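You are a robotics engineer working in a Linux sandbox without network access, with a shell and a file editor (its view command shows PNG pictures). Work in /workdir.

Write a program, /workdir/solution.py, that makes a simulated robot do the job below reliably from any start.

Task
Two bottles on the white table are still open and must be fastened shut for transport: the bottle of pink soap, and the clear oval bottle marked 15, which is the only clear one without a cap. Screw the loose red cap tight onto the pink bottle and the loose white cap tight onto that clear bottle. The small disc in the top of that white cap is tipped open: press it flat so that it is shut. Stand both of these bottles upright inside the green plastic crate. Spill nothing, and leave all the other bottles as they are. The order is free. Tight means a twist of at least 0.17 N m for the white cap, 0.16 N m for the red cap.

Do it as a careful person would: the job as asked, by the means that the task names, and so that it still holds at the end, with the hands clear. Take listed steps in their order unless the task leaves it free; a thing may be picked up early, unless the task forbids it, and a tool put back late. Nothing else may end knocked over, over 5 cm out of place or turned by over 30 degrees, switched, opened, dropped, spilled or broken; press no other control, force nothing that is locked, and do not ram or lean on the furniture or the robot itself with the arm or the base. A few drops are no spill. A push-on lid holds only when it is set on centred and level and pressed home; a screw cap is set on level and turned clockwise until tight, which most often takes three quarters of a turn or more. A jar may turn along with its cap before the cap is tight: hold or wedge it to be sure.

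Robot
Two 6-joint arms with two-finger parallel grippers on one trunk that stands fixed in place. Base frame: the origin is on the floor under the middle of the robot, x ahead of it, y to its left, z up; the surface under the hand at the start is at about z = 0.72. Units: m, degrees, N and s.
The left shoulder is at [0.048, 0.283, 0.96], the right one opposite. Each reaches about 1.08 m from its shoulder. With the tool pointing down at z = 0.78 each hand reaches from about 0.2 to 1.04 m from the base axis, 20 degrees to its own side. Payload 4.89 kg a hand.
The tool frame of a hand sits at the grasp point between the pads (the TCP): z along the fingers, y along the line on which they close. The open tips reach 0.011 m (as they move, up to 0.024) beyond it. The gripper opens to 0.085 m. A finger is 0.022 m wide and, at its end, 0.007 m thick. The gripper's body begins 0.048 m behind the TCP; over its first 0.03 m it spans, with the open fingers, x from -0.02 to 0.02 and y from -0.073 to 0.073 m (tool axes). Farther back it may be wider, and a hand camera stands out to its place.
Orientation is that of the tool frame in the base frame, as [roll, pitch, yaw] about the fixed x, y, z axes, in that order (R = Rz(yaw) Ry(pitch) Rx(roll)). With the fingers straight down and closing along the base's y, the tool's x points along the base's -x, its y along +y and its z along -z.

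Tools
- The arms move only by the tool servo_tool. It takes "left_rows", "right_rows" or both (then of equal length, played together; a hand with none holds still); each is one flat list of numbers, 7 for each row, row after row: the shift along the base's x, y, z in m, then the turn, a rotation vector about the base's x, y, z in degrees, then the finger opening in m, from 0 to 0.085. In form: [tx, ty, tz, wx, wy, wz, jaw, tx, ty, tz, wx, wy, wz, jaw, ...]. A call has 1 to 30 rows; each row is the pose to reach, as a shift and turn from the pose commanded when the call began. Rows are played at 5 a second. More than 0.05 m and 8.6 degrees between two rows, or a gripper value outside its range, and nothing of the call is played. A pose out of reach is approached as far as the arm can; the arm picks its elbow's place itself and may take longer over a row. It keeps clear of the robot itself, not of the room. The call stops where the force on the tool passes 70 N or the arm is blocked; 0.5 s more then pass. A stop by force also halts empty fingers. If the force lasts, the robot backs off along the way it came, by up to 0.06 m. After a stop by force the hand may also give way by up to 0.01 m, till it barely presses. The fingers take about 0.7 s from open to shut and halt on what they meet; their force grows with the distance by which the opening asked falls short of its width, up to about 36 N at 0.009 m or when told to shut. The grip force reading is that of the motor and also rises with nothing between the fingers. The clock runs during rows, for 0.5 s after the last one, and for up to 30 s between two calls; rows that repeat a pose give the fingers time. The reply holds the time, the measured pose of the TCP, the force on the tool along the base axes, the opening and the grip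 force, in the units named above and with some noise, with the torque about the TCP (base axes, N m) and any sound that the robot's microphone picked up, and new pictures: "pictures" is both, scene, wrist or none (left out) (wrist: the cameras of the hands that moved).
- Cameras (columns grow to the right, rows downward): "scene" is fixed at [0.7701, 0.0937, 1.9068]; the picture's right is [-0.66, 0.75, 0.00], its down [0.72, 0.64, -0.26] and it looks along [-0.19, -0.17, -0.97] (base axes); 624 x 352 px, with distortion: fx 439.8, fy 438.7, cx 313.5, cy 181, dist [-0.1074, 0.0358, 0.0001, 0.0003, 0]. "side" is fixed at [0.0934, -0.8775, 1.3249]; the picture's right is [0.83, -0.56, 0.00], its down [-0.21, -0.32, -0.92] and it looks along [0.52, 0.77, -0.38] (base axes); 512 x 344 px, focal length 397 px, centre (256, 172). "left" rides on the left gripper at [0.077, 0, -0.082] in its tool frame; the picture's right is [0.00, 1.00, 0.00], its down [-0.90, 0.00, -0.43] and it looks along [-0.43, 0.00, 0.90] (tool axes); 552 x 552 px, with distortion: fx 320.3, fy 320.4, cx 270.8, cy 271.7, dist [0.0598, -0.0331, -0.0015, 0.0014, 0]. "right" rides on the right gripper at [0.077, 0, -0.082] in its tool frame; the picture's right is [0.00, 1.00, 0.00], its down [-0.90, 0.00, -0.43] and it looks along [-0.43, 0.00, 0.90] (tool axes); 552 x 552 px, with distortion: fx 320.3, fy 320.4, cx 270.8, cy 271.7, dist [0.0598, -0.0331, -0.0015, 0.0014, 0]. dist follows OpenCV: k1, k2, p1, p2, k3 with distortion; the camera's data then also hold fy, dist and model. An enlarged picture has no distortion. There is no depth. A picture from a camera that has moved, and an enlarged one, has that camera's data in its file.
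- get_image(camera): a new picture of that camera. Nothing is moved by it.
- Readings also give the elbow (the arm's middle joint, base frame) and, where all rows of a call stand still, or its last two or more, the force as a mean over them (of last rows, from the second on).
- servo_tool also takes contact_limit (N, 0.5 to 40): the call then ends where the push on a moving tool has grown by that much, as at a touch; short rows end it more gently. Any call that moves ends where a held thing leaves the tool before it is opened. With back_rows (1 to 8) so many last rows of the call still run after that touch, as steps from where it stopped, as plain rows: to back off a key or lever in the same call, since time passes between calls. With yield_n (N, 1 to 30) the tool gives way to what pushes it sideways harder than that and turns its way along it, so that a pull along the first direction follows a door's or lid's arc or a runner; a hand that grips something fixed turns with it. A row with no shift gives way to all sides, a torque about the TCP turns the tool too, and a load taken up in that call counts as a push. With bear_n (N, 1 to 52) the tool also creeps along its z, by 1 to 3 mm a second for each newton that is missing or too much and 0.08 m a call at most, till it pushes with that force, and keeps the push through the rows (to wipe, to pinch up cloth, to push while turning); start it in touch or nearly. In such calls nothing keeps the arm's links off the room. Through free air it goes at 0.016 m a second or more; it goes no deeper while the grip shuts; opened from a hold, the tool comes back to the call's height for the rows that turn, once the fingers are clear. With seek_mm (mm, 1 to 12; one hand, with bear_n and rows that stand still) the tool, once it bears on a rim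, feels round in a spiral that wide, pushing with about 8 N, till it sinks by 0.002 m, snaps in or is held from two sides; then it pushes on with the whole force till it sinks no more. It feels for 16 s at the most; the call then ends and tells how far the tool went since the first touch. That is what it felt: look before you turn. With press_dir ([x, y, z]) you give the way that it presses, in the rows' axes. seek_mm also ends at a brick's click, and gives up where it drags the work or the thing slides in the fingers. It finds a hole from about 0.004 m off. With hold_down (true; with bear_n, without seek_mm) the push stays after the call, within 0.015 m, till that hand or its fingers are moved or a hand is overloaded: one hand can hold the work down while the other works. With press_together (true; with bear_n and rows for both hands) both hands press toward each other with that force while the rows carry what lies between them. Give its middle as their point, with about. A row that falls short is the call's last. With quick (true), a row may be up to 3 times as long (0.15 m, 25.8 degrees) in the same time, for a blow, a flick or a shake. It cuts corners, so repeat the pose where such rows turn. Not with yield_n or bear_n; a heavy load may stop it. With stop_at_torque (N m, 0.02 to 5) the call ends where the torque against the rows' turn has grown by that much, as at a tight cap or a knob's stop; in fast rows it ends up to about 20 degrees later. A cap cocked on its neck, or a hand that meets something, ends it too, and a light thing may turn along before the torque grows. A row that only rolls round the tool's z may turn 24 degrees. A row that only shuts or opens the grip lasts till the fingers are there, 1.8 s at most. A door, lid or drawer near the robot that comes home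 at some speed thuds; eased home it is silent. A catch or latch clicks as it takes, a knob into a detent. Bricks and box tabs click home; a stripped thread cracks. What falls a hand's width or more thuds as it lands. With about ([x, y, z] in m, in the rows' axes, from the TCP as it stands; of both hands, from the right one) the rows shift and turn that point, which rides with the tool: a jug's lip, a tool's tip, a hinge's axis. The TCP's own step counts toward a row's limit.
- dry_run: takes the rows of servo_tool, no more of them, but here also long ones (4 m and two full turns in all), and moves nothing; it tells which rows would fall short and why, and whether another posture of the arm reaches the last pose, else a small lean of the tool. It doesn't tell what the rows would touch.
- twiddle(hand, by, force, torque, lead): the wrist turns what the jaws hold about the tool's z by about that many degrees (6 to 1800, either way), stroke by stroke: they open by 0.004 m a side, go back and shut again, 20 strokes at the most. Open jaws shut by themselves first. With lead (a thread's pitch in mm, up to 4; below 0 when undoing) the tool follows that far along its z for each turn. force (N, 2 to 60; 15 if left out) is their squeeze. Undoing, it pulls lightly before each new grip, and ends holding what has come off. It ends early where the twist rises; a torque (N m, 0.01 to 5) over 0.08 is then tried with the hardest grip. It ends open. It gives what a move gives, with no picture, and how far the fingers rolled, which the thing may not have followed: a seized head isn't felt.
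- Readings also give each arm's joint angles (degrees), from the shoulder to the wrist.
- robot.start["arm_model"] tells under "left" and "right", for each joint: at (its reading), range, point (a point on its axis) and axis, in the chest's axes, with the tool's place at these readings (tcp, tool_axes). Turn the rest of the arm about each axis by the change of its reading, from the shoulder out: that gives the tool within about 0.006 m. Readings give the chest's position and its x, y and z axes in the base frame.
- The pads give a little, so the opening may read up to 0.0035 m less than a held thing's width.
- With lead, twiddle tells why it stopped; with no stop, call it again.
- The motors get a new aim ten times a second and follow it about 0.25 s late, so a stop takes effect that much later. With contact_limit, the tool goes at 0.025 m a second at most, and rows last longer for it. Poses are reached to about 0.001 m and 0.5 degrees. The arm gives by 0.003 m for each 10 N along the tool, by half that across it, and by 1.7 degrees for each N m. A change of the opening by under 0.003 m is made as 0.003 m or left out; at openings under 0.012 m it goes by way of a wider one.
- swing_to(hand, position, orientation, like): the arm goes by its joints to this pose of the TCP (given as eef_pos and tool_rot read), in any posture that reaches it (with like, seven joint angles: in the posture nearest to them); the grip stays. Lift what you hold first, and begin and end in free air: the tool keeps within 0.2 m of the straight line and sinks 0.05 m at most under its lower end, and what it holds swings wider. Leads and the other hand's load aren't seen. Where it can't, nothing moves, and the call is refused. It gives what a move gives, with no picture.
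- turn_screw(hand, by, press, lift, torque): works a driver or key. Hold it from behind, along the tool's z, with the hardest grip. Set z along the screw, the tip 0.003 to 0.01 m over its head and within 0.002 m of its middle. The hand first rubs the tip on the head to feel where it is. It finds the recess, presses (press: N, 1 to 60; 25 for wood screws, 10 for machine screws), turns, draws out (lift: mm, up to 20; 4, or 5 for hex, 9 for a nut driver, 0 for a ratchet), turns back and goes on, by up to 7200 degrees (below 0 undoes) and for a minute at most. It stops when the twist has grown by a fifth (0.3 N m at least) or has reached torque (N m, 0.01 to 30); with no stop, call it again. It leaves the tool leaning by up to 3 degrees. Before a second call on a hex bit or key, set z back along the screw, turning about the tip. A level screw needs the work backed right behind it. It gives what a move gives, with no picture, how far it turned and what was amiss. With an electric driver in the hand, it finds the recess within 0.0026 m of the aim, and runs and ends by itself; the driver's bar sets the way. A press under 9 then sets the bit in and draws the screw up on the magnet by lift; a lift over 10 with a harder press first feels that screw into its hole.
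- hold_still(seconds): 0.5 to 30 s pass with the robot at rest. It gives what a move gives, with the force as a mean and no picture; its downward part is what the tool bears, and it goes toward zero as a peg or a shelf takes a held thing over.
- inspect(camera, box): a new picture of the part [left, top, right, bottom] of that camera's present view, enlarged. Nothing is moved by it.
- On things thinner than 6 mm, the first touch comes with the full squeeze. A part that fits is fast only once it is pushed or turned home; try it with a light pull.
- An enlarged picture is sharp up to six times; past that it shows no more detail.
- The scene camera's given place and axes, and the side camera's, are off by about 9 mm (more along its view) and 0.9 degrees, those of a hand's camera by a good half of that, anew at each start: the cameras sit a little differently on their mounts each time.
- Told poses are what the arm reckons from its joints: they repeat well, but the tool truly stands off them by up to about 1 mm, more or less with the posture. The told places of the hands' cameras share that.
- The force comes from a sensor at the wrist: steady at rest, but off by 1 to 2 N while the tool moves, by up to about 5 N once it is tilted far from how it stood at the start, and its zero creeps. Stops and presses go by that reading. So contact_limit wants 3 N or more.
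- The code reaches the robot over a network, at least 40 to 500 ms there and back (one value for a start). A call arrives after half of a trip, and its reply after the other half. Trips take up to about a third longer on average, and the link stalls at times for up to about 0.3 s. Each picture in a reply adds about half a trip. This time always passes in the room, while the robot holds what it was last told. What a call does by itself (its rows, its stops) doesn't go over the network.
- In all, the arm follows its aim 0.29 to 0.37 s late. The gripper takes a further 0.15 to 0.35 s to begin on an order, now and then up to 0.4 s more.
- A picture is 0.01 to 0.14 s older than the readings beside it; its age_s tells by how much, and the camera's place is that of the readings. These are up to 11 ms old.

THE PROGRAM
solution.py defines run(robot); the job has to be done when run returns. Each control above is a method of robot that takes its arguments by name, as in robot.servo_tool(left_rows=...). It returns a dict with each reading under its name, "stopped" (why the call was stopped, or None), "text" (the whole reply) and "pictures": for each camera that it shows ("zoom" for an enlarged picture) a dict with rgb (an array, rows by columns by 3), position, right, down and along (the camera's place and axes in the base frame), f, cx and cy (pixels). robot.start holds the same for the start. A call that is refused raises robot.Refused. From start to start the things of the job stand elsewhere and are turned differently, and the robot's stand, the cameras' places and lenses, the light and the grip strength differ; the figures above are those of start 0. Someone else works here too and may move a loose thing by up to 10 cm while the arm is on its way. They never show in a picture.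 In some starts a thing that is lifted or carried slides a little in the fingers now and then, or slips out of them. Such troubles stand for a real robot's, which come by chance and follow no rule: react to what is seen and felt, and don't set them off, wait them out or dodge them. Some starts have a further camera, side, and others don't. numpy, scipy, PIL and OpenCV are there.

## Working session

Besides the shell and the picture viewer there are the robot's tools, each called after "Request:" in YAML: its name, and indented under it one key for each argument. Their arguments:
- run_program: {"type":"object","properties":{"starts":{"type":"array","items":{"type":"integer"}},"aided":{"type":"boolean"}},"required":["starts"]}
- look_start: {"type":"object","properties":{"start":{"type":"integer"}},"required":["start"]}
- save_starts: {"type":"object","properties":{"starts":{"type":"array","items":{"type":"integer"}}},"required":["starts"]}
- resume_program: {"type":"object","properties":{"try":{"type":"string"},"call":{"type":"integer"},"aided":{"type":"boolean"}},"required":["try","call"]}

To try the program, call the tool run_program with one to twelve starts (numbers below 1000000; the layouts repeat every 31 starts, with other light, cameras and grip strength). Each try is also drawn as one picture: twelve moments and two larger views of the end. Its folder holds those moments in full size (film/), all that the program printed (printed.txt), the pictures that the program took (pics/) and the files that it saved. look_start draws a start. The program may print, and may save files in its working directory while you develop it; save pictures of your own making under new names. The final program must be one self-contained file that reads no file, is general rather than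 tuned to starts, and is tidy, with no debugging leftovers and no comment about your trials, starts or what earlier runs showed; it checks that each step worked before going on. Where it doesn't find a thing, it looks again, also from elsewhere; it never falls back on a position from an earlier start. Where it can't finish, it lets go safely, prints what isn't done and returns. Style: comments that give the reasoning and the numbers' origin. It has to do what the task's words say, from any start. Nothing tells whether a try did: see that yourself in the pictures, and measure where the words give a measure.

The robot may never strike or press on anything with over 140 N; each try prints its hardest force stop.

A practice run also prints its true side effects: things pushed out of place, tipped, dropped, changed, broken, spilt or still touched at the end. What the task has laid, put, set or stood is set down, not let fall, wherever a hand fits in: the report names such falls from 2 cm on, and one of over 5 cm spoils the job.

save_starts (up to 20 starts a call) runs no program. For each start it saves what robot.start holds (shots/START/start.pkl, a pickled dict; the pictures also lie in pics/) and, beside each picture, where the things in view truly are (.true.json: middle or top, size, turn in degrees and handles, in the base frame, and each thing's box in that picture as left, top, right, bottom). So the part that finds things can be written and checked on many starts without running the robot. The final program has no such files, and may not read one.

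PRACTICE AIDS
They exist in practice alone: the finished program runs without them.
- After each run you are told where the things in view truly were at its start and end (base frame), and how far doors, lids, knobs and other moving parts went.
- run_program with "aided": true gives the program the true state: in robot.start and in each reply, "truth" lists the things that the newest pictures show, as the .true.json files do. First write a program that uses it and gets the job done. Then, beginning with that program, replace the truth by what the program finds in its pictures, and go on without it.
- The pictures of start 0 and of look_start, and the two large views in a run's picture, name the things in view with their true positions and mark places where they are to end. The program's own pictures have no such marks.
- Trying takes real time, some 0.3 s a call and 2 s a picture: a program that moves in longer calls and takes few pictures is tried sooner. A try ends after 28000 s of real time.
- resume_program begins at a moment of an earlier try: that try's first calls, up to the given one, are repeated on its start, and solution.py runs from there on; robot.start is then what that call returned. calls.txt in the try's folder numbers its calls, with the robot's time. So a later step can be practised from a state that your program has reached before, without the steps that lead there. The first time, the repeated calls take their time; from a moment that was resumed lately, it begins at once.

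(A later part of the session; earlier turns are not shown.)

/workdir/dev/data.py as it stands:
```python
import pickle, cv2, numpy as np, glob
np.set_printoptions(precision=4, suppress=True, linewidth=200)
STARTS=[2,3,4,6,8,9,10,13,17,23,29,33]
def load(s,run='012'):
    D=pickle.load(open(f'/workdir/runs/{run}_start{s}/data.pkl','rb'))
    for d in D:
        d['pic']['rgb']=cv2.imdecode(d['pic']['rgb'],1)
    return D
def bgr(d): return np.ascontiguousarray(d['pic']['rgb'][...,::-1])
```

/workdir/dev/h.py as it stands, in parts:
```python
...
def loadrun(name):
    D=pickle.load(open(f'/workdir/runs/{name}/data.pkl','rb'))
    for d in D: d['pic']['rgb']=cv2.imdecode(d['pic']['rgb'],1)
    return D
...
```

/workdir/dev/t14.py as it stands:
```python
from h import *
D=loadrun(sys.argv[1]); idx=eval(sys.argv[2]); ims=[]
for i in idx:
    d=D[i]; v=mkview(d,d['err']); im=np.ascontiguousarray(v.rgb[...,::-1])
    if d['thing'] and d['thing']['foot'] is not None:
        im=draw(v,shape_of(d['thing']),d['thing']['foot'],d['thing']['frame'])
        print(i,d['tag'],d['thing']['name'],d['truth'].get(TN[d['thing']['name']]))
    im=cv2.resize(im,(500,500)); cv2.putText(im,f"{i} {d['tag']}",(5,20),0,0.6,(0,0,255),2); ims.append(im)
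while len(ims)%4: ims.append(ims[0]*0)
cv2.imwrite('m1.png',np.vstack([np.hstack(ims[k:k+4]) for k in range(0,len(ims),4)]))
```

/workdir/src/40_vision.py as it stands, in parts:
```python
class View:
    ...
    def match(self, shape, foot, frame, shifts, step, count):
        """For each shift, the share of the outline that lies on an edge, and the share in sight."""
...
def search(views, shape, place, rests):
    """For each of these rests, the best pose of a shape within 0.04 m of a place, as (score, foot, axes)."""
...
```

```bash
cd /workdir/runs; sed -n 22,100p 023_start16/log.txt | cut -c1-170; for s in 023*; do echo $s $(grep "set on" $s/log.txt | awk '{print $5}' | tr '\n' ' ') '|' $(grep twist $s/log.txt | sed 's/.*\(.....\)\] after \([-0-9.]*\).*/\1@\2/' | tr '\n' ' ') '|' $(grep weight $s/log.txt | awk '{print $NF}'); done
```

```text
  29.8 glance left red cap 0.98 [-0.5  1.2  0.5] 1.6
  29.8 glance left red cap 0.97 [ 0.2  0.3 -0.1] 0.3
  29.8 circle 0.9478949 [0.4116 0.0293 0.72  ] [0. 0. 1.]
  29.8 cap axis [0. 0. 1.]
  29.8 likely oval bottle 0.37
  29.8 candidate oval bottle [0.604 0.366 0.72 ] [0. 0. 1.]
  33.8 pic 10 circle
  36.3 pic 11 circle
  38.7 pic 12 circle
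  38.7 glance left oval bottle 0.63 [-1.8  1.2 -1. ] 7.0
  38.7 glance left oval bottle 0.67 [ 0.8 -0.   0.3] 0.6
  38.7 glance left oval bottle 0.62 [-0.2  0.2  0.3] 0.3
  38.7 circle 0.5733564 [0.6028 0.3667 0.72  ] [0. 0. 1.]
  38.7 bare 0.5733564 capped 0.3101882
  38.7 likely white cap 0.77
  38.7 likely white cap 0.74
  38.7 likely white cap 0.62
  38.7 candidate white cap [0.4  0.17 0.72] [0. 0. 1.]
  41.7 pic 13 circle
  44.1 pic 14 circle
  46.6 pic 15 circle
  46.6 glance left white cap 0.78 [ 1.1 -0.9 -2. ] 7.0
  46.6 glance left white cap 0.81 [ 0.7 -0.1 -1.2] 0.5
  46.6 glance left white cap 0.8 [-0.2  0.5 -1.8] 0.3
  46.6 circle 0.793401 [0.4016 0.1695 0.72  ] [0. 0. 1.]
  46.6 cap axis [0. 0. 1.]
  46.6 crate 0.87 [ 0.507 -0.353  0.72 ] 162.0
  46.6 pick red cap [  0.4116   0.0293   0.749  -63.2668   0.    ] room 0.01
  52.7 pic 16 look_round
  52.7 glance left red cap 0.98 [-0.2  0.2  0.7] 0.2
  55.3 glance left red cap 0.87 [0.1 0.2 0.2] 0.2
  64.3 glance left pink bottle 0.86 [-0.   0.   0.1] 0.2
  66.0 pic 20 follow_slide
  66.0 slide red cap 1.06 [ 0.   0.9 -0.3]
  71.0 set on depth 12.0 aside [0. 0. 0.]
  77.6 glance left pink bottle 0.63 [-0.4  0.8  0.6] 2.0
  87.0 run down [ 1.1  0.3 -2.2] [0.   0.08 0.03]
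  93.9 pic 22 refind_turned
  98.9 glance left pink bottle 0.66 [ 0.1 -0.5  1.6] 3.0
 108.1 run down [ 0.8 -0.3 -1.4] [-0.04  0.06  0.09]
 115.1 pic 24 refind_turned
 115.1 pick white cap [  0.4016   0.1695   0.7515 -17.8408   0.    ] room 0.123
 119.5 pic 25 look_round
 119.5 glance left white cap 0.78 [ 0.6 -0.4 -3. ] 0.2
 122.1 glance left white cap 0.62 [ 0.9 -0.3 -1. ] 0.2
 132.8 glance left oval bottle 0.65 [0.5 0.2 0.2] 0.2
 134.2 pic 29 follow_slide
 134.2 slide white cap 0.75 [-0.  -0.  -0.6]
 138.0 set on depth -1.4 aside [0. 0. 0.]
 142.5 set on depth -1.2 aside [1.1865 0.1794 0.    ]
 146.8 set on depth -1.1 aside [-1.1865 -0.1794  0.    ]
 151.0 set on depth -1.5 aside [0.4379 1.1173 0.    ]
 155.4 set on depth -1.4 aside [-0.4379 -1.1173  0.    ]
 159.5 set on depth -1.4 aside [-0.7486  0.9378  0.    ]
 163.8 set on depth -1.2 aside [ 0.7486 -0.9378  0.    ]
 168.0 set on depth -1.4 aside [2.373  0.3589 0.    ]
 172.3 set on depth -1.4 aside [-2.373  -0.3589  0.    ]
 176.5 set on depth -1.5 aside [0.8757 2.2345 0.    ]
 180.8 set on depth -1.4 aside [-0.8757 -2.2345  0.    ]
 184.9 set on depth -1.4 aside [-1.4973  1.8757  0.    ]
 189.2 set on depth -1.2 aside [ 1.4973 -1.8757  0.    ]
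 190.2 TROUBLE the white cap went -0.0012 m over the neck [0.6047 0.3647 0.9138 8.5    0.    ] [ 0.35   -0.5497  1.1999  0.     -0.    ]
 200.8 touch down True [ 1.   0.5 -0.1]
 211.7 pic 30 overview
 214.0 pic 31 overview
 216.0 pic 32 overview
 218.9 pic 33 overview
 218.9 crate 0.95 [ 0.507 -0.353  0.72 ] 162.0
 218.9 candidate pink bottle [ 0.372 -0.049  0.72 ] [0. 0. 1.]
 224.9 pic 34 circle
 227.3 pic 35 circle
 229.8 pic 36 circle
 229.8 glance left pink bottle 0.73 [-0.1 -0.3 -0.3] 2.0
 229.8 glance left pink bottle 0.69 [-0.   0.4 -0.3] 0.5
 229.8 glance left pink bottle 0.71 [-0.1  0.3 -0.8] 0.3
 229.8 circle 0.7021348 [ 0.3722 -0.0486  0.72  ] [0. 0. 1.]
 229.8 bare 0.42150867 capped 0.7021348
 229.8 candidate oval bottle [0.6029 0.3668 0.72  ] [0. 0. 1.]
 234.6 pic 37 circle
023_start100 12.8 14.3 | 0.3 @-16.2 0.29@-16.7 | 1.6 2.1 2.4 3.0
023_start107 12.0 12.6 | 0.28@-13.3 0.26@-13.8 | 1.7 1.6 2.9 2.4
023_start110 12.2 12.5 | 0.31@-13.3 0.29@-16.5 | 1.9 2.4 2.6 3.2
023_start113 12.4 13.7 | 0.34@-13.5 0.25@-16.1 | 1.3 2.3 2.6
023_start117 11.8 12.6 | 0.32@-13.6 0.29@-13.5 | 1.2 2.0 2.9 3.2
023_start12 0.2 12.5 12.8 | 0.29@-16.3 0.28@-13.4 | 2.0 2.0 3.1 3.0
023_start16 12.0 -1.4 -1.2 -1.1 -1.5 -1.4 -1.4 -1.2 -1.4 -1.4 -1.5 -1.4 -1.4 -1.2 12.6 | 0.32@-13.2 0.28@-13.5 | 1.3 1.8 2.7 2.6
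023_start2 11.9 12.7 | 0.31@-13.3 0.31@-13.1 | 2.3 2.2 3.2
023_start23 11.9 12.0 | 0.3 @-16.1 0.3 @-16.5 | 3.1 2.8 2.0 2.0 2.2
023_start3 12.3 14.3 | 0.32@-16.2 0.26@-19.3 | 2.0 2.5 3.0 2.9
023_start6 12.0 12.1 | 0.3 @-16.3 0.29@-16.6 | 0.9 1.9 2.7 3.1
023_start9 12.3 13.1 | 0.28@-13.7 0.28@-19.7 | 1.7 2.0 3.1 2.9
```

```bash
cd /workdir/runs; grep -n -B12 -A3 "### .*weight oval bottle 0.9" 023_start6/trace.txt | cut -c1-260; echo; grep -n -B16 -A5 "### .*set on depth -1.4 aside \[0. 0. 0" 023_start16/trace.txt | cut -c1-260; cd ../dev; python3 t14.py 023_start16 "[26,27,28,29]"
```

```text
141-###  132.3 pic 24 refind_turned
142-###  132.3 station [0.52 0.24 0.72] -90.0 71.0
143-#82 136.3 left n6 [0.0, 0.0, 0.0, -0.0278, -0.2693, 109.6961, 0.05] {} -> [0.6615, 0.3798, 0.96] [179.9, -0.1, 148.7] F[0.0, -0.3, -0.4] T[0.04, -0.01, 0.02] w0.0496 []
144-#83 137.9 left n3 [0.0, 0.0, 0.0, 0.0, 0.0, 0.0, 0.05] {} -> [0.6615, 0.3798, 0.96] [179.9, -0.1, 148.7] F[0.1, -0.1, -0.3] T[0.0, -0.01, 0.02] w0.0496 []
145-#84 139.0 left n1 [-0.0003, -0.0024, -0.0105, -0.1374, -0.0336, 0.0967, 0.05] {} -> [0.6608, 0.3777, 0.9497] [179.9, -0.1, 148.6] F[0.2, -0.1, 0.5] T[0.01, 0.01, 0.01] w0.0496 []
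146-#85 inspect {'camera': 'left', 'box': [185, 161, 344, 320]}
147-###  139.0 glance left oval bottle 0.48 [ 1.  -0.8 -2.9] 3.0
148-#86 141.0 left n2 [0.0004, -0.0004, -0.0302, -0.1374, -0.0335, 0.1967, 0.05] {} -> [0.6618, 0.3768, 0.9195] [179.9, -0.1, 149.2] F[0.7, -0.1, 0.4] T[0.01, 0.08, 0.01] w0.0496 []
149-#87 143.2 left n6 [-0.0006, 0.0005, -0.03, -0.1372, -0.0342, -0.4033, 0.05] {'contact_limit': 6} -> [0.6613, 0.378, 0.8894] [-179.9, 0.4, 148.7] F[-0.2, 0.1, 0.5] T[-0.02, -0.04, 0.0] w0.0496 []
150-#88 145.1 left n2 [0.0, 0.0, 0.0, 0.0, 0.0, 0.0, 0.0] {} -> [0.6613, 0.378, 0.8894] [-179.9, 0.4, 148.7] F[0.0, 0.1, 0.8] T[-0.01, -0.03, 0.01] w0.0256 []
151-#89 146.7 left n3 [0.0, 0.0, 0.008, 0.0854, -0.052, 0.0, 0.0] {} -> [0.6611, 0.3781, 0.8971] [-179.9, 0.4, 148.7] F[0.4, 0.2, -1.6] T[-0.03, 0.02, -0.01] w0.0256 []
152-#90 148.2 left n3 [0.0, 0.0, 0.0, 0.0, 0.0, 0.0, 0.0] {} -> [0.661, 0.3781, 0.8971] [-179.9, 0.4, 148.7] F[0.1, 0.0, -1.2] T[-0.01, -0.01, -0.01] w0.0256 []
153:###  148.2 weight oval bottle 0.9
154-#91 149.6 left n2 [0.0, 0.0, 0.025, 0.0854, -0.052, 0.0, 0.0] {} -> [0.6611, 0.3781, 0.922] [-179.9, 0.4, 148.7] F[0.4, 0.3, -1.4] T[-0.05, 0.02, 0.0] w0.0256 []
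155-#92 152.5 left n10 [-0.1404, -0.1375, 0.0001, 0.0752, 0.4335, 70.9993, 0.0] {} -> [0.5205, 0.2403, 0.9229] [179.8, -0.3, -140.2] F[1.1, 0.1, -1.4] T[-0.04, 0.15, -0.01] w0.0256 []
156-#93 153.7 left n1 [0.0002, 0.0003, -0.0135, 0.0381, -0.3585, -0.1002, 0.0] {} -> [0.5204, 0.2402, 0.9085] [180.0, 0.1, -140.3] F[0.4, 0.2, -1.7] T[-0.04, 0.02, 0.01] w0.0256 []

152-#87 inspect {'camera': 'left', 'box': [202, 217, 322, 337]}
153-###  122.1 glance left white cap 0.62 [ 0.9 -0.3 -1. ] 0.2
154-#88 123.3 left n1 [0.0003, -0.0004, -0.0197, -0.0307, -0.0952, 0.0592, 0.05] {} -> [0.4013, 0.1696, 0.782] [180.0, -0.1, 162.2] F[0.1, 0.5, 0.8] T[-0.07, 0.02, 0.0] w0.0496 []
155-#89 125.5 left n7 [0.0004, -0.0002, -0.0305, -0.0306, -0.0952, -0.0408, 0.05] {'contact_limit': 6} -> [0.4019, 0.1686, 0.7513] [180.0, 0.0, 162.2] F[0.3, -0.4, 0.2] T[0.06, 0.06, 0.02] w0.0496 []
156-#90 127.2 left n2 [0.0, 0.0, 0.0, 0.0, 0.0, 0.0, 0.0] {} -> [0.4018, 0.1686, 0.7513] [180.0, 0.0, 162.2] F[0.0, -0.6, 0.7] T[0.09, 0.02, 0.03] w0.0256 []
157-#91 129.8 left n9 [0.0, 0.0, 0.2087, -0.0, 0.0, 0.0, 0.0] {} -> [0.4015, 0.1693, 0.9605] [180.0, -0.1, 162.2] F[0.8, -0.5, -0.6] T[0.08, 0.12, -0.01] w0.0256 []
158-#92 132.8 left n10 [0.2013, 0.1974, -0.0005, -0.0081, -0.1006, 26.3993, 0.0] {} -> [0.6031, 0.3661, 0.9596] [179.9, 0.1, -171.5] F[0.4, -0.2, -0.5] T[0.02, 0.08, 0.02] w0.0256 []
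159-#93 inspect {'camera': 'left', 'box': [195, 159, 335, 299]}
160-###  132.8 glance left oval bottle 0.65 [0.5 0.2 0.2] 0.2
161-#94 134.2 left n2 [0.0001, 0.0008, -0.0293, -0.1138, 0.084, 0.0993, 0.0] {} -> [0.6032, 0.3667, 0.9301] [179.9, 0.1, -171.6] F[0.2, -1.0, 0.4] T[0.14, 0.03, 0.0] w0.0256 []
162-#95 inspect {'camera': 'left', 'box': [171, 249, 348, 426]}
163-###  134.2 pic 29 follow_slide
164-###  134.2 slide white cap 0.75 [-0.  -0.  -0.6]
165-#96 135.7 left n2 [0.0, 0.0002, -0.0194, -0.1137, 0.0841, 0.1993, 0.0] {} -> [0.6029, 0.3669, 0.911] [179.9, 0.1, -171.6] F[-0.2, 0.2, 0.4] T[-0.04, -0.03, 0.0] w0.0256 []
166-#97 136.7 left n1 [0.0003, -0.0, -0.0033, -0.1137, 0.0841, 0.1993, 0.0] {} -> [0.6042, 0.367, 0.9081] [-179.6, 0.0, -171.0] F[0.4, 0.3, -0.2] T[-0.03, 0.07, 0.01] w0.0256 []
167-#98 138.0 left n12 [-0.001, -0.0001, -0.0234, 0.3953, 0.0612, -0.4007, 0.0] {'contact_limit': 4} -> [0.6036, 0.367, 0.9061] [179.9, 0.1, -171.1] F[0.6, -0.2, 0.0] T[0.01, 0.09, 0.01] w0.0256 ["stopped in row 3 (left hand): the force on the tool changed by 
168:###  138.0 set on depth -1.4 aside [0. 0. 0.]
169-#99 138.9 left n1 [0.0, 0.0, 0.008, -0.0988, -0.0155, -0.0, 0.0] {} -> [0.6033, 0.3671, 0.9136] [179.9, 0.1, -171.1] F[0.5, 0.6, -0.3] T[-0.06, 0.08, 0.01] w0.0256 []
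170-#100 139.9 left n1 [0.0011, -0.0001, -0.0029, -0.114, 0.0836, -0.3007, 0.0] {} -> [0.6044, 0.3668, 0.9113] [179.9, 0.1, -171.6] F[0.0, 0.0, 0.3] T[0.0, 0.0, 0.0] w0.0256 []
171-#101 141.1 left n1 [0.0, 0.0002, -0.0036, -0.1137, 0.0841, 0.1993, 0.0] {} -> [0.6046, 0.3668, 0.9077] [179.8, -0.4, -171.0] F[0.3, -0.5, 0.0] T[0.07, 0.06, 0.02] w0.0256 []
172-#102 142.5 left n12 [-0.0002, 0.0002, -0.023, -0.1365, -0.4259, -0.4, 0.0] {'contact_limit': 4} -> [0.6047, 0.3669, 0.9059] [-179.6, 0.0, -171.1] F[-0.3, -0.7, 0.7] T[0.07, -0.04, 0.02] w0.0256 ["stopped in row 4 (left hand): the force on the tool changed 
173-###  142.5 set on depth -1.2 aside [1.1865 0.1794 0.    ]
26 glance white cap {'name': 'white cap', 'centre': [0.4, 0.17, 0.731], 'size': [0.026, 0.025, 0.022], 'yaw': -90.0, 'tilt': 0, 'foot_top_z': [0.72, 0.742]}
27 glance white cap {'name': 'white cap', 'centre': [0.4, 0.17, 0.731], 'size': [0.026, 0.025, 0.022], 'yaw': -90.0, 'tilt': 0, 'foot_top_z': [0.72, 0.742]}
28 glance oval bottle {'name': 'oil bottle', 'centre': [0.601, 0.367, 0.797], 'size': [0.065, 0.036, 0.154], 'yaw': -111.0, 'tilt': 0, 'foot_top_z': [0.72, 0.874]}
29 follow_slide white cap {'name': 'white cap', 'centre': [0.601, 0.367, 0.91], 'size': [0.026, 0.025, 0.022], 'yaw': -64.0, 'tilt': 0, 'foot_top_z': [0.898, 0.921]}
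```

View /workdir/dev/m1.png

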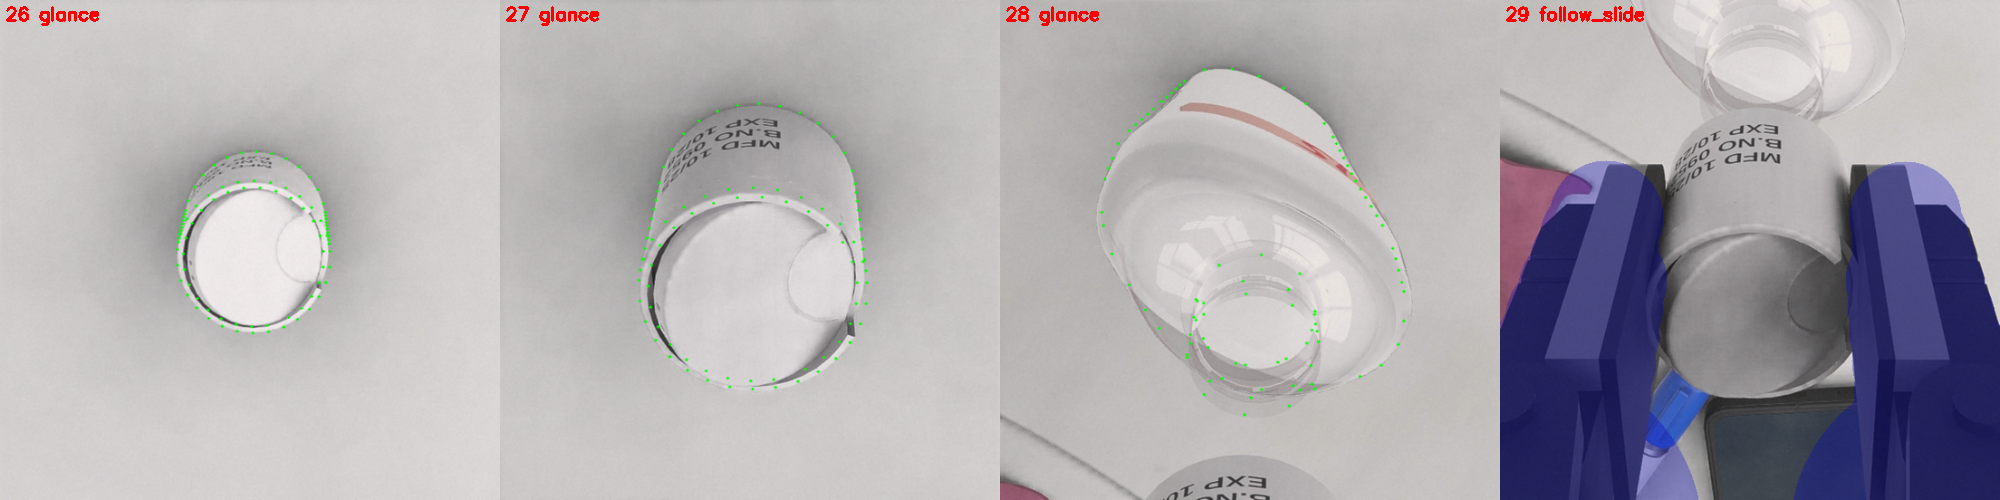

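```bash
cd /workdir/runs; grep "contact_limit': 4" 023_start16/trace.txt | sed 's/.*} -> //; s/(left hand): the force on the tool//' | cut -c1-250 | head -18; cd ../dev; python3 - <<'E'
from h import *
D=loadrun('023_start16')
for i in (28,29,30,37,38,39): print(i,D[i]['truth'].get('oil bottle'),D[i]['thing'] and D[i]['thing']['foot'])
E
grep -n "set on depth 12.6" -B8 ../runs/023_start16/log.txt
```

```text
[0.3694, -0.0506, 0.8816] [179.8, -0.3, 107.6] F[0.1, 0.0, 0.6] T[0.06, 0.03, 0.02] w0.0293 ["stopped in row 10  changed by as much as was asked; the commanded pose now lies on the row's line, as far along as the tool got"]
[0.6036, 0.367, 0.9061] [179.9, 0.1, -171.1] F[0.6, -0.2, 0.0] T[0.01, 0.09, 0.01] w0.0256 ["stopped in row 3  changed by as much as was asked; the commanded pose now lies on the row's line, as far along as the tool got"]
[0.6047, 0.3669, 0.9059] [-179.6, 0.0, -171.1] F[-0.3, -0.7, 0.7] T[0.07, -0.04, 0.02] w0.0256 ["stopped in row 4  changed by as much as was asked; the commanded pose now lies on the row's line, as far along as the tool got"]
[0.6018, 0.3663, 0.9058] [179.9, 0.1, -171.6] F[0.6, 0.1, 0.4] T[-0.03, 0.09, 0.02] w0.0256 ["stopped in row 4  changed by as much as was asked; the commanded pose now lies on the row's line, as far along as the tool got"]
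[0.6042, 0.3674, 0.9062] [179.9, 0.1, -171.1] F[0.1, 0.4, 1.0] T[-0.07, 0.02, 0.02] w0.0256 ["stopped in row 4  changed by as much as was asked; the commanded pose now lies on the row's line, as far along as the tool got"]
[0.6027, 0.365, 0.9061] [179.9, 0.1, -171.6] F[0.7, 0.5, 0.6] T[-0.1, 0.09, 0.02] w0.0256 ["stopped in row 4  changed by as much as was asked; the commanded pose now lies on the row's line, as far along as the tool got"]
[0.6028, 0.3679, 0.9061] [179.9, 0.0, -171.5] F[0.1, -0.2, 0.7] T[0.0, 0.05, 0.02] w0.0256 ["stopped in row 3  changed by as much as was asked; the commanded pose now lies on the row's line, as far along as the tool got"]
[0.6049, 0.3658, 0.9059] [179.9, 0.0, -171.0] F[-0.4, 0.4, 0.9] T[-0.07, -0.04, 0.01] w0.0256 ["stopped in row 4  changed by as much as was asked; the commanded pose now lies on the row's line, as far along as the tool got"]
[0.606, 0.368, 0.9061] [-179.6, 0.0, -171.5] F[0.1, -0.2, 0.9] T[0.06, 0.04, 0.02] w0.0256 ["stopped in row 4  changed by as much as was asked; the commanded pose now lies on the row's line, as far along as the tool got"]
[0.6013, 0.3663, 0.9061] [179.9, 0.0, -171.5] F[0.0, -0.3, 0.8] T[-0.01, -0.02, 0.0] w0.0256 ["stopped in row 4  changed by as much as was asked; the commanded pose now lies on the row's line, as far along as the tool got"]
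[0.6045, 0.3687, 0.9062] [179.9, 0.0, -171.5] F[-0.7, -0.2, 0.3] T[-0.01, -0.1, 0.03] w0.0256 ["stopped in row 4  changed by as much as was asked; the commanded pose now lies on the row's line, as far along as the tool got"]
[0.6025, 0.3651, 0.9061] [179.9, 0.0, -171.5] F[0.3, -0.1, 1.3] T[-0.03, 0.05, 0.01] w0.0256 ["stopped in row 4  changed by as much as was asked; the commanded pose now lies on the row's line, as far along as the tool got"]
[0.6016, 0.3686, 0.9061] [179.9, 0.0, -171.0] F[0.3, -0.4, 1.2] T[0.03, 0.04, 0.0] w0.0256 ["stopped in row 3  changed by as much as was asked; the commanded pose now lies on the row's line, as far along as the tool got"]
[0.6049, 0.3648, 0.9059] [-179.6, 0.0, -171.5] F[0.3, 0.4, 0.4] T[-0.06, 0.04, 0.0] w0.0256 ["stopped in row 4  changed by as much as was asked; the commanded pose now lies on the row's line, as far along as the tool got"]
[0.4028, 0.1691, 0.7512] [-180.0, -0.1, 162.1] F[0.1, 0.5, 0.2] T[-0.06, 0.03, 0.02] w0.0256 ["stopped in row 10  changed by as much as was asked; the commanded pose now lies on the row's line, as far along as the tool got"]
[0.6033, 0.3664, 0.8917] [-180.0, 0.2, -171.3] F[-0.2, -0.4, 0.0] T[0.02, -0.01, 0.02] w0.0253 ["stopped in row 10  changed by as much as was asked; the commanded pose now lies on the row's line, as far along as the tool got"]
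[0.5221, 0.2403, 0.8893] [-179.7, -0.2, -165.9] F[-0.3, -0.4, -0.8] T[0.04, -0.04, 0.02] w0.0256 ["stopped in row 10  changed by as much as was asked; the commanded pose now lies on the row's line, as far along as the tool got"]
[0.5222, 0.2402, 0.9074] [179.9, 0.2, -179.6] F[1.0, 0.0, 1.2] T[0.08, 0.05, 0.01] w0.0 ["stopped in row 9 (right hand): the force on the tool changed by as much as was asked; the commanded pose now lies on the row's line, as far along as the tool go
28 {'name': 'oil bottle', 'centre': [0.601, 0.367, 0.797], 'size': [0.065, 0.036, 0.154], 'yaw': -111.0, 'tilt': 0, 'foot_top_z': [0.72, 0.874]} [0.6028 0.3667 0.72  ]
29 {'name': 'oil bottle', 'centre': [0.601, 0.367, 0.797], 'size': [0.065, 0.036, 0.154], 'yaw': -111.0, 'tilt': 0, 'foot_top_z': [0.72, 0.874]} [0.4017 0.1694 0.72  ]
30 {'name': 'oil bottle', 'centre': [0.601, 0.367, 0.797], 'size': [0.065, 0.036, 0.154], 'yaw': -111.0, 'tilt': 0, 'foot_top_z': [0.72, 0.874]} None
37 {'name': 'oil bottle', 'centre': [0.601, 0.367, 0.797], 'size': [0.065, 0.036, 0.154], 'yaw': -111.0, 'tilt': 0, 'foot_top_z': [0.72, 0.874]} [0.6029 0.3668 0.72  ]
38 {'name': 'oil bottle', 'centre': [0.601, 0.367, 0.797], 'size': [0.065, 0.036, 0.154], 'yaw': -111.0, 'tilt': 0, 'foot_top_z': [0.72, 0.874]} [0.6029 0.3668 0.72  ]
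39 {'name': 'oil bottle', 'centre': [0.601, 0.367, 0.797], 'size': [0.065, 0.036, 0.154], 'yaw': -111.0, 'tilt': 0, 'foot_top_z': [0.72, 0.874]} [0.6029 0.3668 0.72  ]
117- 248.7 crate 0.95 [ 0.507 -0.353  0.72 ] 162.0
118- 248.7 pick white cap [  0.4024   0.1693   0.7515 -17.8289   0.    ] room 0.123
119- 254.6 pic 43 look_round
120- 254.6 glance left white cap 0.79 [ 0.6 -0.2 -2.4] 0.2
121- 257.1 glance left white cap 0.59 [ 0.7 -0.3 -1.1] 0.2
122- 267.5 glance left oval bottle 0.63 [ 0.4  0.1 -0.3] 0.2
123- 269.0 pic 47 follow_slide
124- 269.0 slide white cap 0.75 [-0.  -0.  -0.9]
125: 274.4 set on depth 12.6 aside [0. 0. 0.]
```

```bash
cd /workdir; sed -n 94,97p runs/023_start16/calls.txt | cut -c1-200; cat > solution.py <<'E'
import numpy as np
def run(robot):
    p0=np.array(robot.start['left_eef_pos'])
    def go(rows,tag=''):
        r=robot.servo_tool(left_rows=[float(x) for row in rows for x in (*row,0.0)])
        print(tag,((np.array(r['left_eef_pos'])-p0)*1000).round(1).tolist(),r['left_tool_rot'],r['left_joint angles'])
    c=np.zeros(6)
    def step(d,n=1):
        nonlocal c
        d=np.array(d,float); d[:3]/=1000; c=c+d
        go([d*(k+1)/n for k in range(n)],str((c*[1000,1000,1000,1,1,1]).round(1).tolist()))
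    for k in range(7): step([0.3,0,0,0,0,0])
    for k in range(7): step([-0.3,0,0,0,0,0])
    for k in range(7): step([0,0.3,0,0,0,0])
    for k in range(7): step([0,-0.3,0,0,0,0])
    for k in range(5): step([0,0,-2,0,0,0])
    step([0,0,10,0,0,0]); step([0,0,-10,0,0,0],5); step([0,0,10,0,0,0])
    for k in range(6): step([0,0,0,0.15,0,0])
    for k in range(6): step([0,0,0,-0.15,0,0])
E
```

```text
94 134.2 s servo_tool
95 134.4 s inspect
96 135.7 s servo_tool
97 136.7 s servo_tool
```

Request:
resume_program:
  try: "023_start16"
  call: 94

```text
start 16: the program ran to its end; ended at 181 s after 48 calls; force stops 0; side effects: oil/cap is still touched; picture: runs/024_start16/film.png
truly, at the start (base frame, m): pink soap bottle middle [0.369, -0.049, 0.792], turned 73.0 degrees; oil bottle middle [0.601, 0.367, 0.797], turned -111.0 degrees; first oil bottle press disc middle [0.4, 0.17, 0.745], turned to 22.0 degrees (shut 0.0, open 22.0); plastic crate middle [0.506, -0.349, 0.805], turned 162.0 degrees; near sanitiser bottle press disc middle [0.911, 0.272, 0.882], turned to 14.0 degrees (shut 0.0, open 22.0); white cap middle [0.912, 0.272, 0.868], turned -52.0 degrees; white cap middle [0.4, 0.17, 0.731], turned -90.0 degrees
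truly, at the end (base frame, m): pink soap bottle middle [0.371, -0.048, 0.792], turned -94.0 degrees; oil bottle middle [0.601, 0.367, 0.797], turned -111.0 degrees; first oil bottle press disc middle [0.602, 0.367, 0.924], turned to 22.0 degrees (shut 0.0, open 22.0); plastic crate middle [0.506, -0.349, 0.805], turned 162.0 degrees; white cap middle [0.602, 0.367, 0.91], turned -64.0 degrees; blue marker cap middle [0.82, 0.36, 0.731], turned -109.0 degrees; maroon rag middle [0.767, 0.18, 0.731], its own corners [[0.727, 0.318, 0.721], [0.651, 0.093, 0.727], [0.826, 0.082, 0.724], [0.861, 0.23, 0.725]], 63% lying open; near sanitiser bottle press disc middle [0.911, 0.272, 0.882], turned to 14.0 degrees (shut 0.0, open 22.0); white cap middle [0.912, 0.272, 0.868], turned -52.0 degrees; blue marker middle [0.874, 0.34, 0.729], turned -109.0 degrees; sanitiser bottle middle [0.912, 0.272, 0.797], turned -52.0 degrees; black phone middle [0.897, 0.427, 0.725], turned -78.0 degrees; foil tape roll middle [0.952, 0.351, 0.741], turned -150.0 degrees; red glue stick middle [0.973, 0.311, 0.731], turned -56.0 degrees; fourth oil bottle press disc middle [0.984, 0.185, 0.882], turned to 0.0 degrees (shut 0.0, open 22.0); white cap middle [0.984, 0.185, 0.868], turned -82.0 degrees
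truly, parts that move: first oil bottle press disc turns from 0 (shut) to 22 (open) degrees: 22 at the start, 22 to 22 on the way, 22 at the end; near sanitiser bottle press disc turns from 0 (shut) to 22 (open) degrees: 14 at the start, 14 to 14 on the way, 14 at the end; fourth oil bottle press disc turns from 0 (shut) to 22 (open) degrees: 0 at the start, 0 to 0 on the way, 0 at the end; second oil bottle press disc turns from 0 (shut) to 22 (open) degrees: 0 at the start, 0 to 0 on the way, 0 at the end
0.0, 0.3, 0.0, 0.0, 0.0, 0.0] [-0.2, -0.2, 0.2] [179.8, 0.1, -171.6] [-8.6, 12.7, 0.0, 108.5, 121.2, 90.2, -0.1]
[0.0, 0.0, 0.0, 0.0, 0.0, 0.0] [-0.2, -0.1, 0.1] [179.9, 0.1, -171.6] [-8.6, 12.7, 0.0, 108.5, 121.2, 90.1, -0.1]
[0.0, 0.0, -2.0, 0.0, 0.0, 0.0] [-0.4, -0.2, -1.9] [179.9, 0.1, -171.6] [-8.6, 12.8, 0.0, 108.6, 121.5, 90.1, -0.1]
[0.0, 0.0, -4.0, 0.0, 0.0, 0.0] [-0.1, -0.3, -3.8] [179.9, 0.1, -171.6] [-8.6, 13.0, 0.0, 108.7, 121.8, 90.1, -0.1]
[0.0, 0.0, -6.0, 0.0, 0.0, 0.0] [-0.4, -0.1, -5.9] [179.9, 0.1, -171.6] [-8.6, 13.1, 0.0, 108.9, 122.1, 90.1, -0.1]
[0.0, 0.0, -8.0, 0.0, 0.0, 0.0] [-0.4, -0.3, -7.1] [179.9, 0.1, -171.6] [-8.6, 13.2, 0.0, 109.0, 122.3, 90.1, -0.1]
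[0.0, 0.0, -10.0, 0.0, 0.0, 0.0] [-0.4, -0.1, -9.1] [179.9, 0.1, -171.6] [-8.6, 13.4, 0.0, 109.1, 122.6, 90.1, -0.1]
[0.0, 0.0, 0.0, 0.0, 0.0, 0.0] [-0.2, -0.3, 0.6] [179.9, 0.1, -171.6] [-8.6, 12.7, 0.0, 108.4, 121.1, 90.1, -0.1]
[0.0, 0.0, -10.0, 0.0, 0.0, 0.0] [0.2, -0.2, -9.0] [179.9, 0.1, -171.6] [-8.5, 13.4, 0.0, 109.1, 122.6, 90.1, -0.1]
[0.0, 0.0, 0.0, 0.0, 0.0, 0.0] [0.3, -0.2, 0.3] [179.9, 0.1, -171.6] [-8.5, 12.7, 0.0, 108.3, 121.2, 90.1, -0.1]
[0.0, 0.0, 0.0, 0.2, 0.0, 0.0] [0.3, -0.2, 0.4] [179.9, 0.1, -171.6] [-8.5, 12.7, 0.0, 108.3, 121.2, 90.1, -0.1]
[0.0, 0.0, 0.0, 0.3, 0.0, 0.0] [0.3, -0.2, 0.4] [179.9, 0.1, -171.6] [-8.5, 12.7, 0.0, 108.3, 121.2, 90.1, -0.1]
[0.0, 0.0, 0.0, 0.4, 0.0, 0.0] [0.4, -0.2, 0.4] [179.3, 0.1, -171.5] [-8.3, 12.8, 0.0, 108.3, 121.2, 90.7, 0.2]
[0.0, 0.0, 0.0, 0.6, 0.0, 0.0] [0.3, -0.3, 0.3] [179.4, 0.1, -171.6] [-8.3, 12.8, 0.0, 108.3, 121.2, 90.6, 0.1]
[0.0, 0.0, 0.0, 0.8, 0.0, 0.0] [0.4, -0.3, 0.4] [179.4, 0.1, -171.6] [-8.3, 12.8, 0.0, 108.3, 121.2, 90.6, 0.1]
[0.0, 0.0, 0.0, 0.9, 0.0, 0.0] [0.4, -0.3, 0.4] [179.4, 0.1, -171.6] [-8.3, 12.8, 0.0, 108.3, 121.2, 90.6, 0.1]
[0.0, 0.0, 0.0, 0.8, 0.0, 0.0] [0.4, -0.3, 0.4] [179.4, 0.1, -171.6] [-8.3, 12.8, 0.0, 108.3, 121.2, 90.6, 0.1]
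[0.0, 0.0, 0.0, 0.6, 0.0, 0.0] [0.4, -0.3, 0.4] [179.4, 0.1, -171.6] [-8.3, 12.8, 0.0, 108.3, 121.2, 90.6, 0.1]
[0.0, 0.0, 0.0, 0.4, 0.0, 0.0] [0.4, -0.3, 0.4] [179.4, 0.1, -171.6] [-8.3, 12.8, 0.0, 108.3, 121.2, 90.6, 0.1]
[0.0, 0.0, 0.0, 0.3, 0.0, 0.0] [0.4, -0.3, 0.4] [179.4, 0.1, -171.6] [-8.3, 12.8, 0.0, 108.3, 121.2, 90.6, 0.1]
[0.0, 0.0, 0.0, 0.1, 0.0, 0.0] [0.4, -0.3, 0.3] [179.9, 0.1, -171.6] [-8.5, 12.7, 0.0, 108.3, 121.2, 90.1, -0.1]
[0.0, 0.0, 0.0, -0.0, 0.0, 0.0] [0.4, -0.3, 0.4] [179.9, 0.1, -171.6] [-8.5, 12.7, 0.0, 108.3, 121.2, 90.1, -0.1]
```

```bash
cd /workdir; head -28 runs/024_start16/printed.txt | cut -c1-130
```

```text
[0.3, 0.0, 0.0, 0.0, 0.0, 0.0] [0.7, -0.1, 0.2] [179.9, 0.1, -171.6] [-8.6, 12.8, 0.0, 108.3, 121.2, 90.1, -0.1]
[0.6, 0.0, 0.0, 0.0, 0.0, 0.0] [0.7, 0.0, 0.2] [179.9, 0.1, -171.6] [-8.6, 12.8, 0.0, 108.3, 121.2, 90.1, -0.1]
[0.9, 0.0, 0.0, 0.0, 0.0, 0.0] [0.7, 0.0, 0.2] [179.9, 0.1, -171.6] [-8.6, 12.8, 0.0, 108.3, 121.2, 90.1, -0.1]
[1.2, 0.0, 0.0, 0.0, 0.0, 0.0] [0.7, 0.0, 0.2] [179.9, 0.1, -171.6] [-8.6, 12.8, 0.0, 108.3, 121.2, 90.1, -0.1]
[1.5, 0.0, 0.0, 0.0, 0.0, 0.0] [1.8, -0.1, 0.0] [179.9, 0.1, -171.6] [-8.5, 12.9, 0.0, 108.1, 121.1, 90.1, -0.1]
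[1.8, 0.0, 0.0, 0.0, 0.0, 0.0] [1.7, -0.1, 0.1] [179.9, 0.1, -171.6] [-8.5, 12.9, 0.0, 108.1, 121.1, 90.1, -0.1]
[2.1, 0.0, 0.0, 0.0, 0.0, 0.0] [1.7, -0.1, 0.1] [179.9, 0.1, -171.6] [-8.5, 12.9, 0.0, 108.1, 121.1, 90.1, -0.1]
[1.8, 0.0, 0.0, 0.0, 0.0, 0.0] [1.7, -0.1, 0.1] [179.9, 0.1, -171.6] [-8.5, 12.9, 0.0, 108.1, 121.1, 90.1, -0.1]
[1.5, 0.0, 0.0, 0.0, 0.0, 0.0] [1.7, -0.1, 0.1] [179.9, 0.1, -171.6] [-8.5, 12.9, 0.0, 108.1, 121.1, 90.1, -0.1]
[1.2, 0.0, 0.0, 0.0, 0.0, 0.0] [1.7, -0.1, 0.1] [179.9, 0.1, -171.6] [-8.5, 12.9, 0.0, 108.1, 121.1, 90.1, -0.1]
[0.9, 0.0, 0.0, 0.0, 0.0, 0.0] [0.9, -0.1, 0.0] [179.9, 0.1, -171.6] [-8.6, 12.8, 0.0, 108.3, 121.2, 90.1, -0.1]
[0.6, 0.0, 0.0, 0.0, 0.0, 0.0] [0.8, -0.1, 0.0] [179.9, 0.1, -171.6] [-8.6, 12.8, 0.0, 108.3, 121.2, 90.1, -0.1]
[0.3, 0.0, 0.0, 0.0, 0.0, 0.0] [0.8, -0.1, 0.0] [179.9, 0.1, -171.6] [-8.6, 12.8, 0.0, 108.3, 121.2, 90.1, -0.1]
[0.0, 0.0, 0.0, 0.0, 0.0, 0.0] [-0.4, -0.3, 0.2] [179.9, 0.1, -171.6] [-8.6, 12.7, 0.0, 108.5, 121.2, 90.1, -0.1]
[0.0, 0.3, 0.0, 0.0, 0.0, 0.0] [-0.4, -0.3, 0.2] [179.9, 0.1, -171.6] [-8.6, 12.7, 0.0, 108.5, 121.2, 90.1, -0.1]
[0.0, 0.6, 0.0, 0.0, 0.0, 0.0] [-0.4, -0.3, 0.2] [179.9, 0.1, -171.6] [-8.6, 12.7, 0.0, 108.5, 121.2, 90.1, -0.1]
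[0.0, 0.9, 0.0, 0.0, 0.0, 0.0] [-0.3, 1.0, 0.1] [179.9, 0.1, -171.6] [-8.7, 12.7, 0.0, 108.5, 121.2, 90.1, -0.2]
[0.0, 1.2, 0.0, 0.0, 0.0, 0.0] [-0.3, 1.0, 0.1] [179.9, 0.1, -171.6] [-8.7, 12.7, 0.0, 108.5, 121.2, 90.1, -0.2]
[0.0, 1.5, 0.0, 0.0, 0.0, 0.0] [-0.3, 1.0, 0.1] [179.9, 0.1, -171.6] [-8.7, 12.7, 0.0, 108.5, 121.2, 90.1, -0.2]
[0.0, 1.8, 0.0, 0.0, 0.0, 0.0] [-0.4, 1.9, 0.2] [179.9, 0.1, -171.6] [-8.8, 12.6, 0.0, 108.5, 121.2, 90.1, -0.3]
[0.0, 2.1, 0.0, 0.0, 0.0, 0.0] [-0.4, 1.9, 0.2] [179.9, 0.1, -171.6] [-8.8, 12.6, 0.0, 108.5, 121.2, 90.1, -0.3]
[0.0, 1.8, 0.0, 0.0, 0.0, 0.0] [-0.4, 1.9, 0.2] [179.9, 0.1, -171.6] [-8.8, 12.6, 0.0, 108.5, 121.2, 90.1, -0.3]
[0.0, 1.5, 0.0, 0.0, 0.0, 0.0] [-0.4, 1.9, 0.2] [179.9, 0.1, -171.6] [-8.8, 12.6, 0.0, 108.5, 121.2, 90.1, -0.3]
[0.0, 1.2, 0.0, 0.0, 0.0, 0.0] [-0.4, 0.6, 0.1] [179.9, 0.1, -171.6] [-8.7, 12.7, 0.0, 108.5, 121.2, 90.1, -0.2]
[0.0, 0.9, 0.0, 0.0, 0.0, 0.0] [-0.4, 0.7, 0.0] [179.9, 0.1, -171.6] [-8.7, 12.7, 0.0, 108.5, 121.2, 90.1, -0.2]
[0.0, 0.6, 0.0, 0.0, 0.0, 0.0] [-0.4, 0.7, 0.0] [179.9, 0.1, -171.6] [-8.7, 12.7, 0.0, 108.5, 121.2, 90.1, -0.2]
[0.0, 0.3, 0.0, 0.0, 0.0, 0.0] [-0.2, -0.2, 0.2] [179.8, 0.1, -171.6] [-8.6, 12.7, 0.0, 108.5, 121.2, 90.2, -0.1]
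[0.0, 0.0, 0.0, 0.0, 0.0, 0.0] [-0.2, -0.1, 0.1] [179.9, 0.1, -171.6] [-8.6, 12.7, 0.0, 108.5, 121.2, 90.1, -0.1]
```

```bash
cd /workdir; python3 - <<'E'
import re,numpy as np
L=[l for l in open('runs/023_start16/trace.txt') if re.match(r'#\d+ [\d.]+ left',l)]
c=None
for l in L:
    k=int(l.split()[0][1:])
    if not 94<=k<=130: continue
    row=np.array(eval(re.search(r'n\d+ (\[.*?\])',l).group(1))); n=int(re.search(r' n(\d+)',l).group(1))
    p=np.array(eval(re.search(r'-> (\[.*?\])',l).group(1))); rot=re.search(r'-> \[.*?\] (\[.*?\])',l).group(1)
    if c is None: c=p.copy(); p0=p.copy(); last=p; continue
    d=row[:3].copy()
    if 'stopped' in l: d*=(p[2]-last[2])/d[2]
    c=c+d; last=p
    print(k,n,(d*1000).round(1),'cmd',((c-p0)*1000).round(1),'meas-cmd',((p-c)*1000).round(1),rot,row[3:6].round(1))
E
```

```text
96 2 [  0.    0.2 -19.4] cmd [  0.    0.2 -19.4] meas-cmd [-0.3  0.   0.3] [179.9, 0.1, -171.6] [-0.1  0.1  0.2]
97 1 [ 0.3 -0.  -3.3] cmd [  0.3   0.2 -22.7] meas-cmd [0.7 0.1 0.7] [-179.6, 0.0, -171.0] [-0.1  0.1  0.2]
98 12 [-0.1 -0.  -2. ] cmd [  0.2   0.2 -24.7] meas-cmd [0.2 0.1 0.7] [179.9, 0.1, -171.1] [ 0.4  0.1 -0.4]
99 1 [0. 0. 8.] cmd [  0.2   0.2 -16.7] meas-cmd [-0.1  0.2  0.2] [179.9, 0.1, -171.1] [-0.1 -0.  -0. ]
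100 1 [ 1.1 -0.1 -2.9] cmd [  1.3   0.1 -19.6] meas-cmd [-0.1  0.   0.8] [179.9, 0.1, -171.6] [-0.1  0.1 -0.3]
101 1 [ 0.   0.2 -3.6] cmd [  1.3   0.3 -23.2] meas-cmd [ 0.1 -0.2  0.8] [179.8, -0.4, -171.0] [-0.1  0.1  0.2]
102 12 [-0.   0.  -1.8] cmd [  1.3   0.3 -25. ] meas-cmd [ 0.2 -0.1  0.8] [-179.6, 0.0, -171.1] [-0.1 -0.4 -0.4]
103 1 [0. 0. 8.] cmd [  1.3   0.3 -17. ] meas-cmd [0.  0.8 0.7] [179.9, 0.1, -171.6] [ 0.4  0.1 -0. ]
104 1 [-2.5 -1.1 -3.1] cmd [ -1.2  -0.8 -20.1] meas-cmd [0.7 0.3 0.6] [179.8, -0.4, -171.0] [-0.1  0.1  0.2]
105 1 [-0.7  0.5 -2.9] cmd [ -1.9  -0.3 -23. ] meas-cmd [0.3 0.1 1.5] [-179.6, 0.0, -171.6] [-0.1 -0.4 -0.4]
106 12 [ 0.   0.  -2.8] cmd [ -1.9  -0.3 -25.8] meas-cmd [ 0.5 -0.1  1.5] [179.9, 0.1, -171.6] [0.4 0.1 0.2]
107 1 [0. 0. 8.] cmd [ -1.9  -0.3 -17.8] meas-cmd [ 0.7 -0.1  1.5] [179.9, 0.1, -171.6] [-0.1 -0.  -0. ]
108 1 [ 1.7  1.7 -3.1] cmd [ -0.2   1.4 -20.9] meas-cmd [0.7 0.4 1.2] [179.9, 0.0, -171.6] [-0.1  0.1  0.2]
109 1 [-0.  -0.5 -2.7] cmd [ -0.2   0.9 -23.6] meas-cmd [ 0.8 -0.1  1.9] [179.9, 0.1, -171.0] [-0.1 -0.   0.2]
110 12 [-0.   0.  -2.2] cmd [ -0.2   1.  -25.8] meas-cmd [ 1.2 -0.3  1.9] [179.9, 0.1, -171.1] [-0.1  0.1 -0.4]
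111 1 [0. 0. 8.] cmd [ -0.2   1.  -17.8] meas-cmd [ 0.7 -0.4  1.2] [-179.6, 0.0, -171.1] [-0.1 -0.  -0. ]
112 1 [-0.9 -1.6 -2.8] cmd [ -1.1  -0.6 -20.6] meas-cmd [0.5 0.  1. ] [179.9, 0.0, -171.6] [ 0.4  0.1 -0.3]
113 1 [ 0.2 -0.4 -2.8] cmd [ -0.9  -1.  -23.4] meas-cmd [-0.   0.4  2. ] [179.9, 0.1, -171.6] [-0.1 -0.   0.2]
114 13 [ 0.1 -0.  -2.6] cmd [ -0.8  -1.1 -26. ] meas-cmd [ 0.3 -0.6  2. ] [179.9, 0.1, -171.6] [-0.1  0.1  0.2]
115 1 [0. 0. 8.] cmd [ -0.8  -1.1 -18. ] meas-cmd [ 0.3 -0.5  1.5] [-179.6, 0.0, -171.0] [-0.1 -0.  -0. ]
116 1 [-0.2  2.7 -2.9] cmd [ -1.    1.6 -20.9] meas-cmd [ 0.3 -0.2  2.3] [179.9, 0.0, -171.6] [ 0.4  0.1 -0.4]
117 1 [-0.  -0.3 -3.8] cmd [ -1.    1.3 -24.7] meas-cmd [0.2 0.1 1.9] [179.9, 0.0, -171.5] [-0.1 -0.   0.2]
118 12 [ 0.  -0.  -1.2] cmd [ -1.    1.3 -25.9] meas-cmd [ 0.6 -0.1  1.9] [179.9, 0.0, -171.5] [-0.1 -0.   0.1]
119 1 [0. 0. 8.] cmd [ -1.    1.3 -17.9] meas-cmd [ 0.6 -0.2  1.3] [179.9, 0.0, -171.5] [-0.1 -0.   0. ]
120 1 [ 1.2 -1.9 -2.8] cmd [  0.2  -0.6 -20.7] meas-cmd [ 0.1 -0.3  1.5] [179.9, 0.0, -171.5] [-0.1 -0.   0.1]
121 1 [ 0.5  0.1 -3.2] cmd [  0.7  -0.5 -23.9] meas-cmd [ 0.7 -0.2  1.7] [-179.6, 0.0, -171.0] [-0.1 -0.   0.1]
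122 12 [-0.1 -0.  -2. ] cmd [  0.6  -0.5 -25.9] meas-cmd [ 1.1 -0.4  1.7] [179.9, 0.0, -171.0] [ 0.4  0.1 -0.4]
123 1 [0. 0. 8.] cmd [  0.6  -0.5 -17.9] meas-cmd [ 0.5 -0.1  1.1] [179.9, 0.0, -171.0] [-0.1 -0.   0. ]
124 1 [ 1.3  1.1 -2.6] cmd [  1.9   0.6 -20.5] meas-cmd [ 0.1 -0.3  1.8] [179.9, 0.0, -171.6] [-0.1 -0.  -0.4]
125 1 [ 0.4  0.2 -3.7] cmd [  2.3   0.8 -24.2] meas-cmd [0.7 0.6 1.1] [179.9, 0.0, -171.5] [-0.1 -0.   0.2]
126 12 [-0.  -0.  -0.9] cmd [  2.3   0.8 -25.1] meas-cmd [0.5 0.5 1.1] [-179.6, 0.0, -171.5] [-0.1 -0.   0.1]
127 1 [0. 0. 8.] cmd [  2.3   0.8 -17.1] meas-cmd [0.5 0.4 0.5] [179.9, 0.0, -171.5] [0.4 0.1 0. ]
128 1 [-5.2 -1.4 -2.8] cmd [ -2.9  -0.6 -19.9] meas-cmd [0.4 0.1 1.1] [179.9, 0.0, -171.5] [-0.1 -0.   0.1]
129 1 [ 0.1  0.3 -3.6] cmd [ -2.8  -0.3 -23.5] meas-cmd [ 0.3 -0.1  1.4] [179.9, 0.0, -171.5] [-0.1 -0.   0.1]
130 12 [ 0.   0.  -1.9] cmd [ -2.8  -0.3 -25.4] meas-cmd [ 0.9 -0.1  1.4] [179.9, 0.0, -171.5] [-0.1 -0.   0.1]
```

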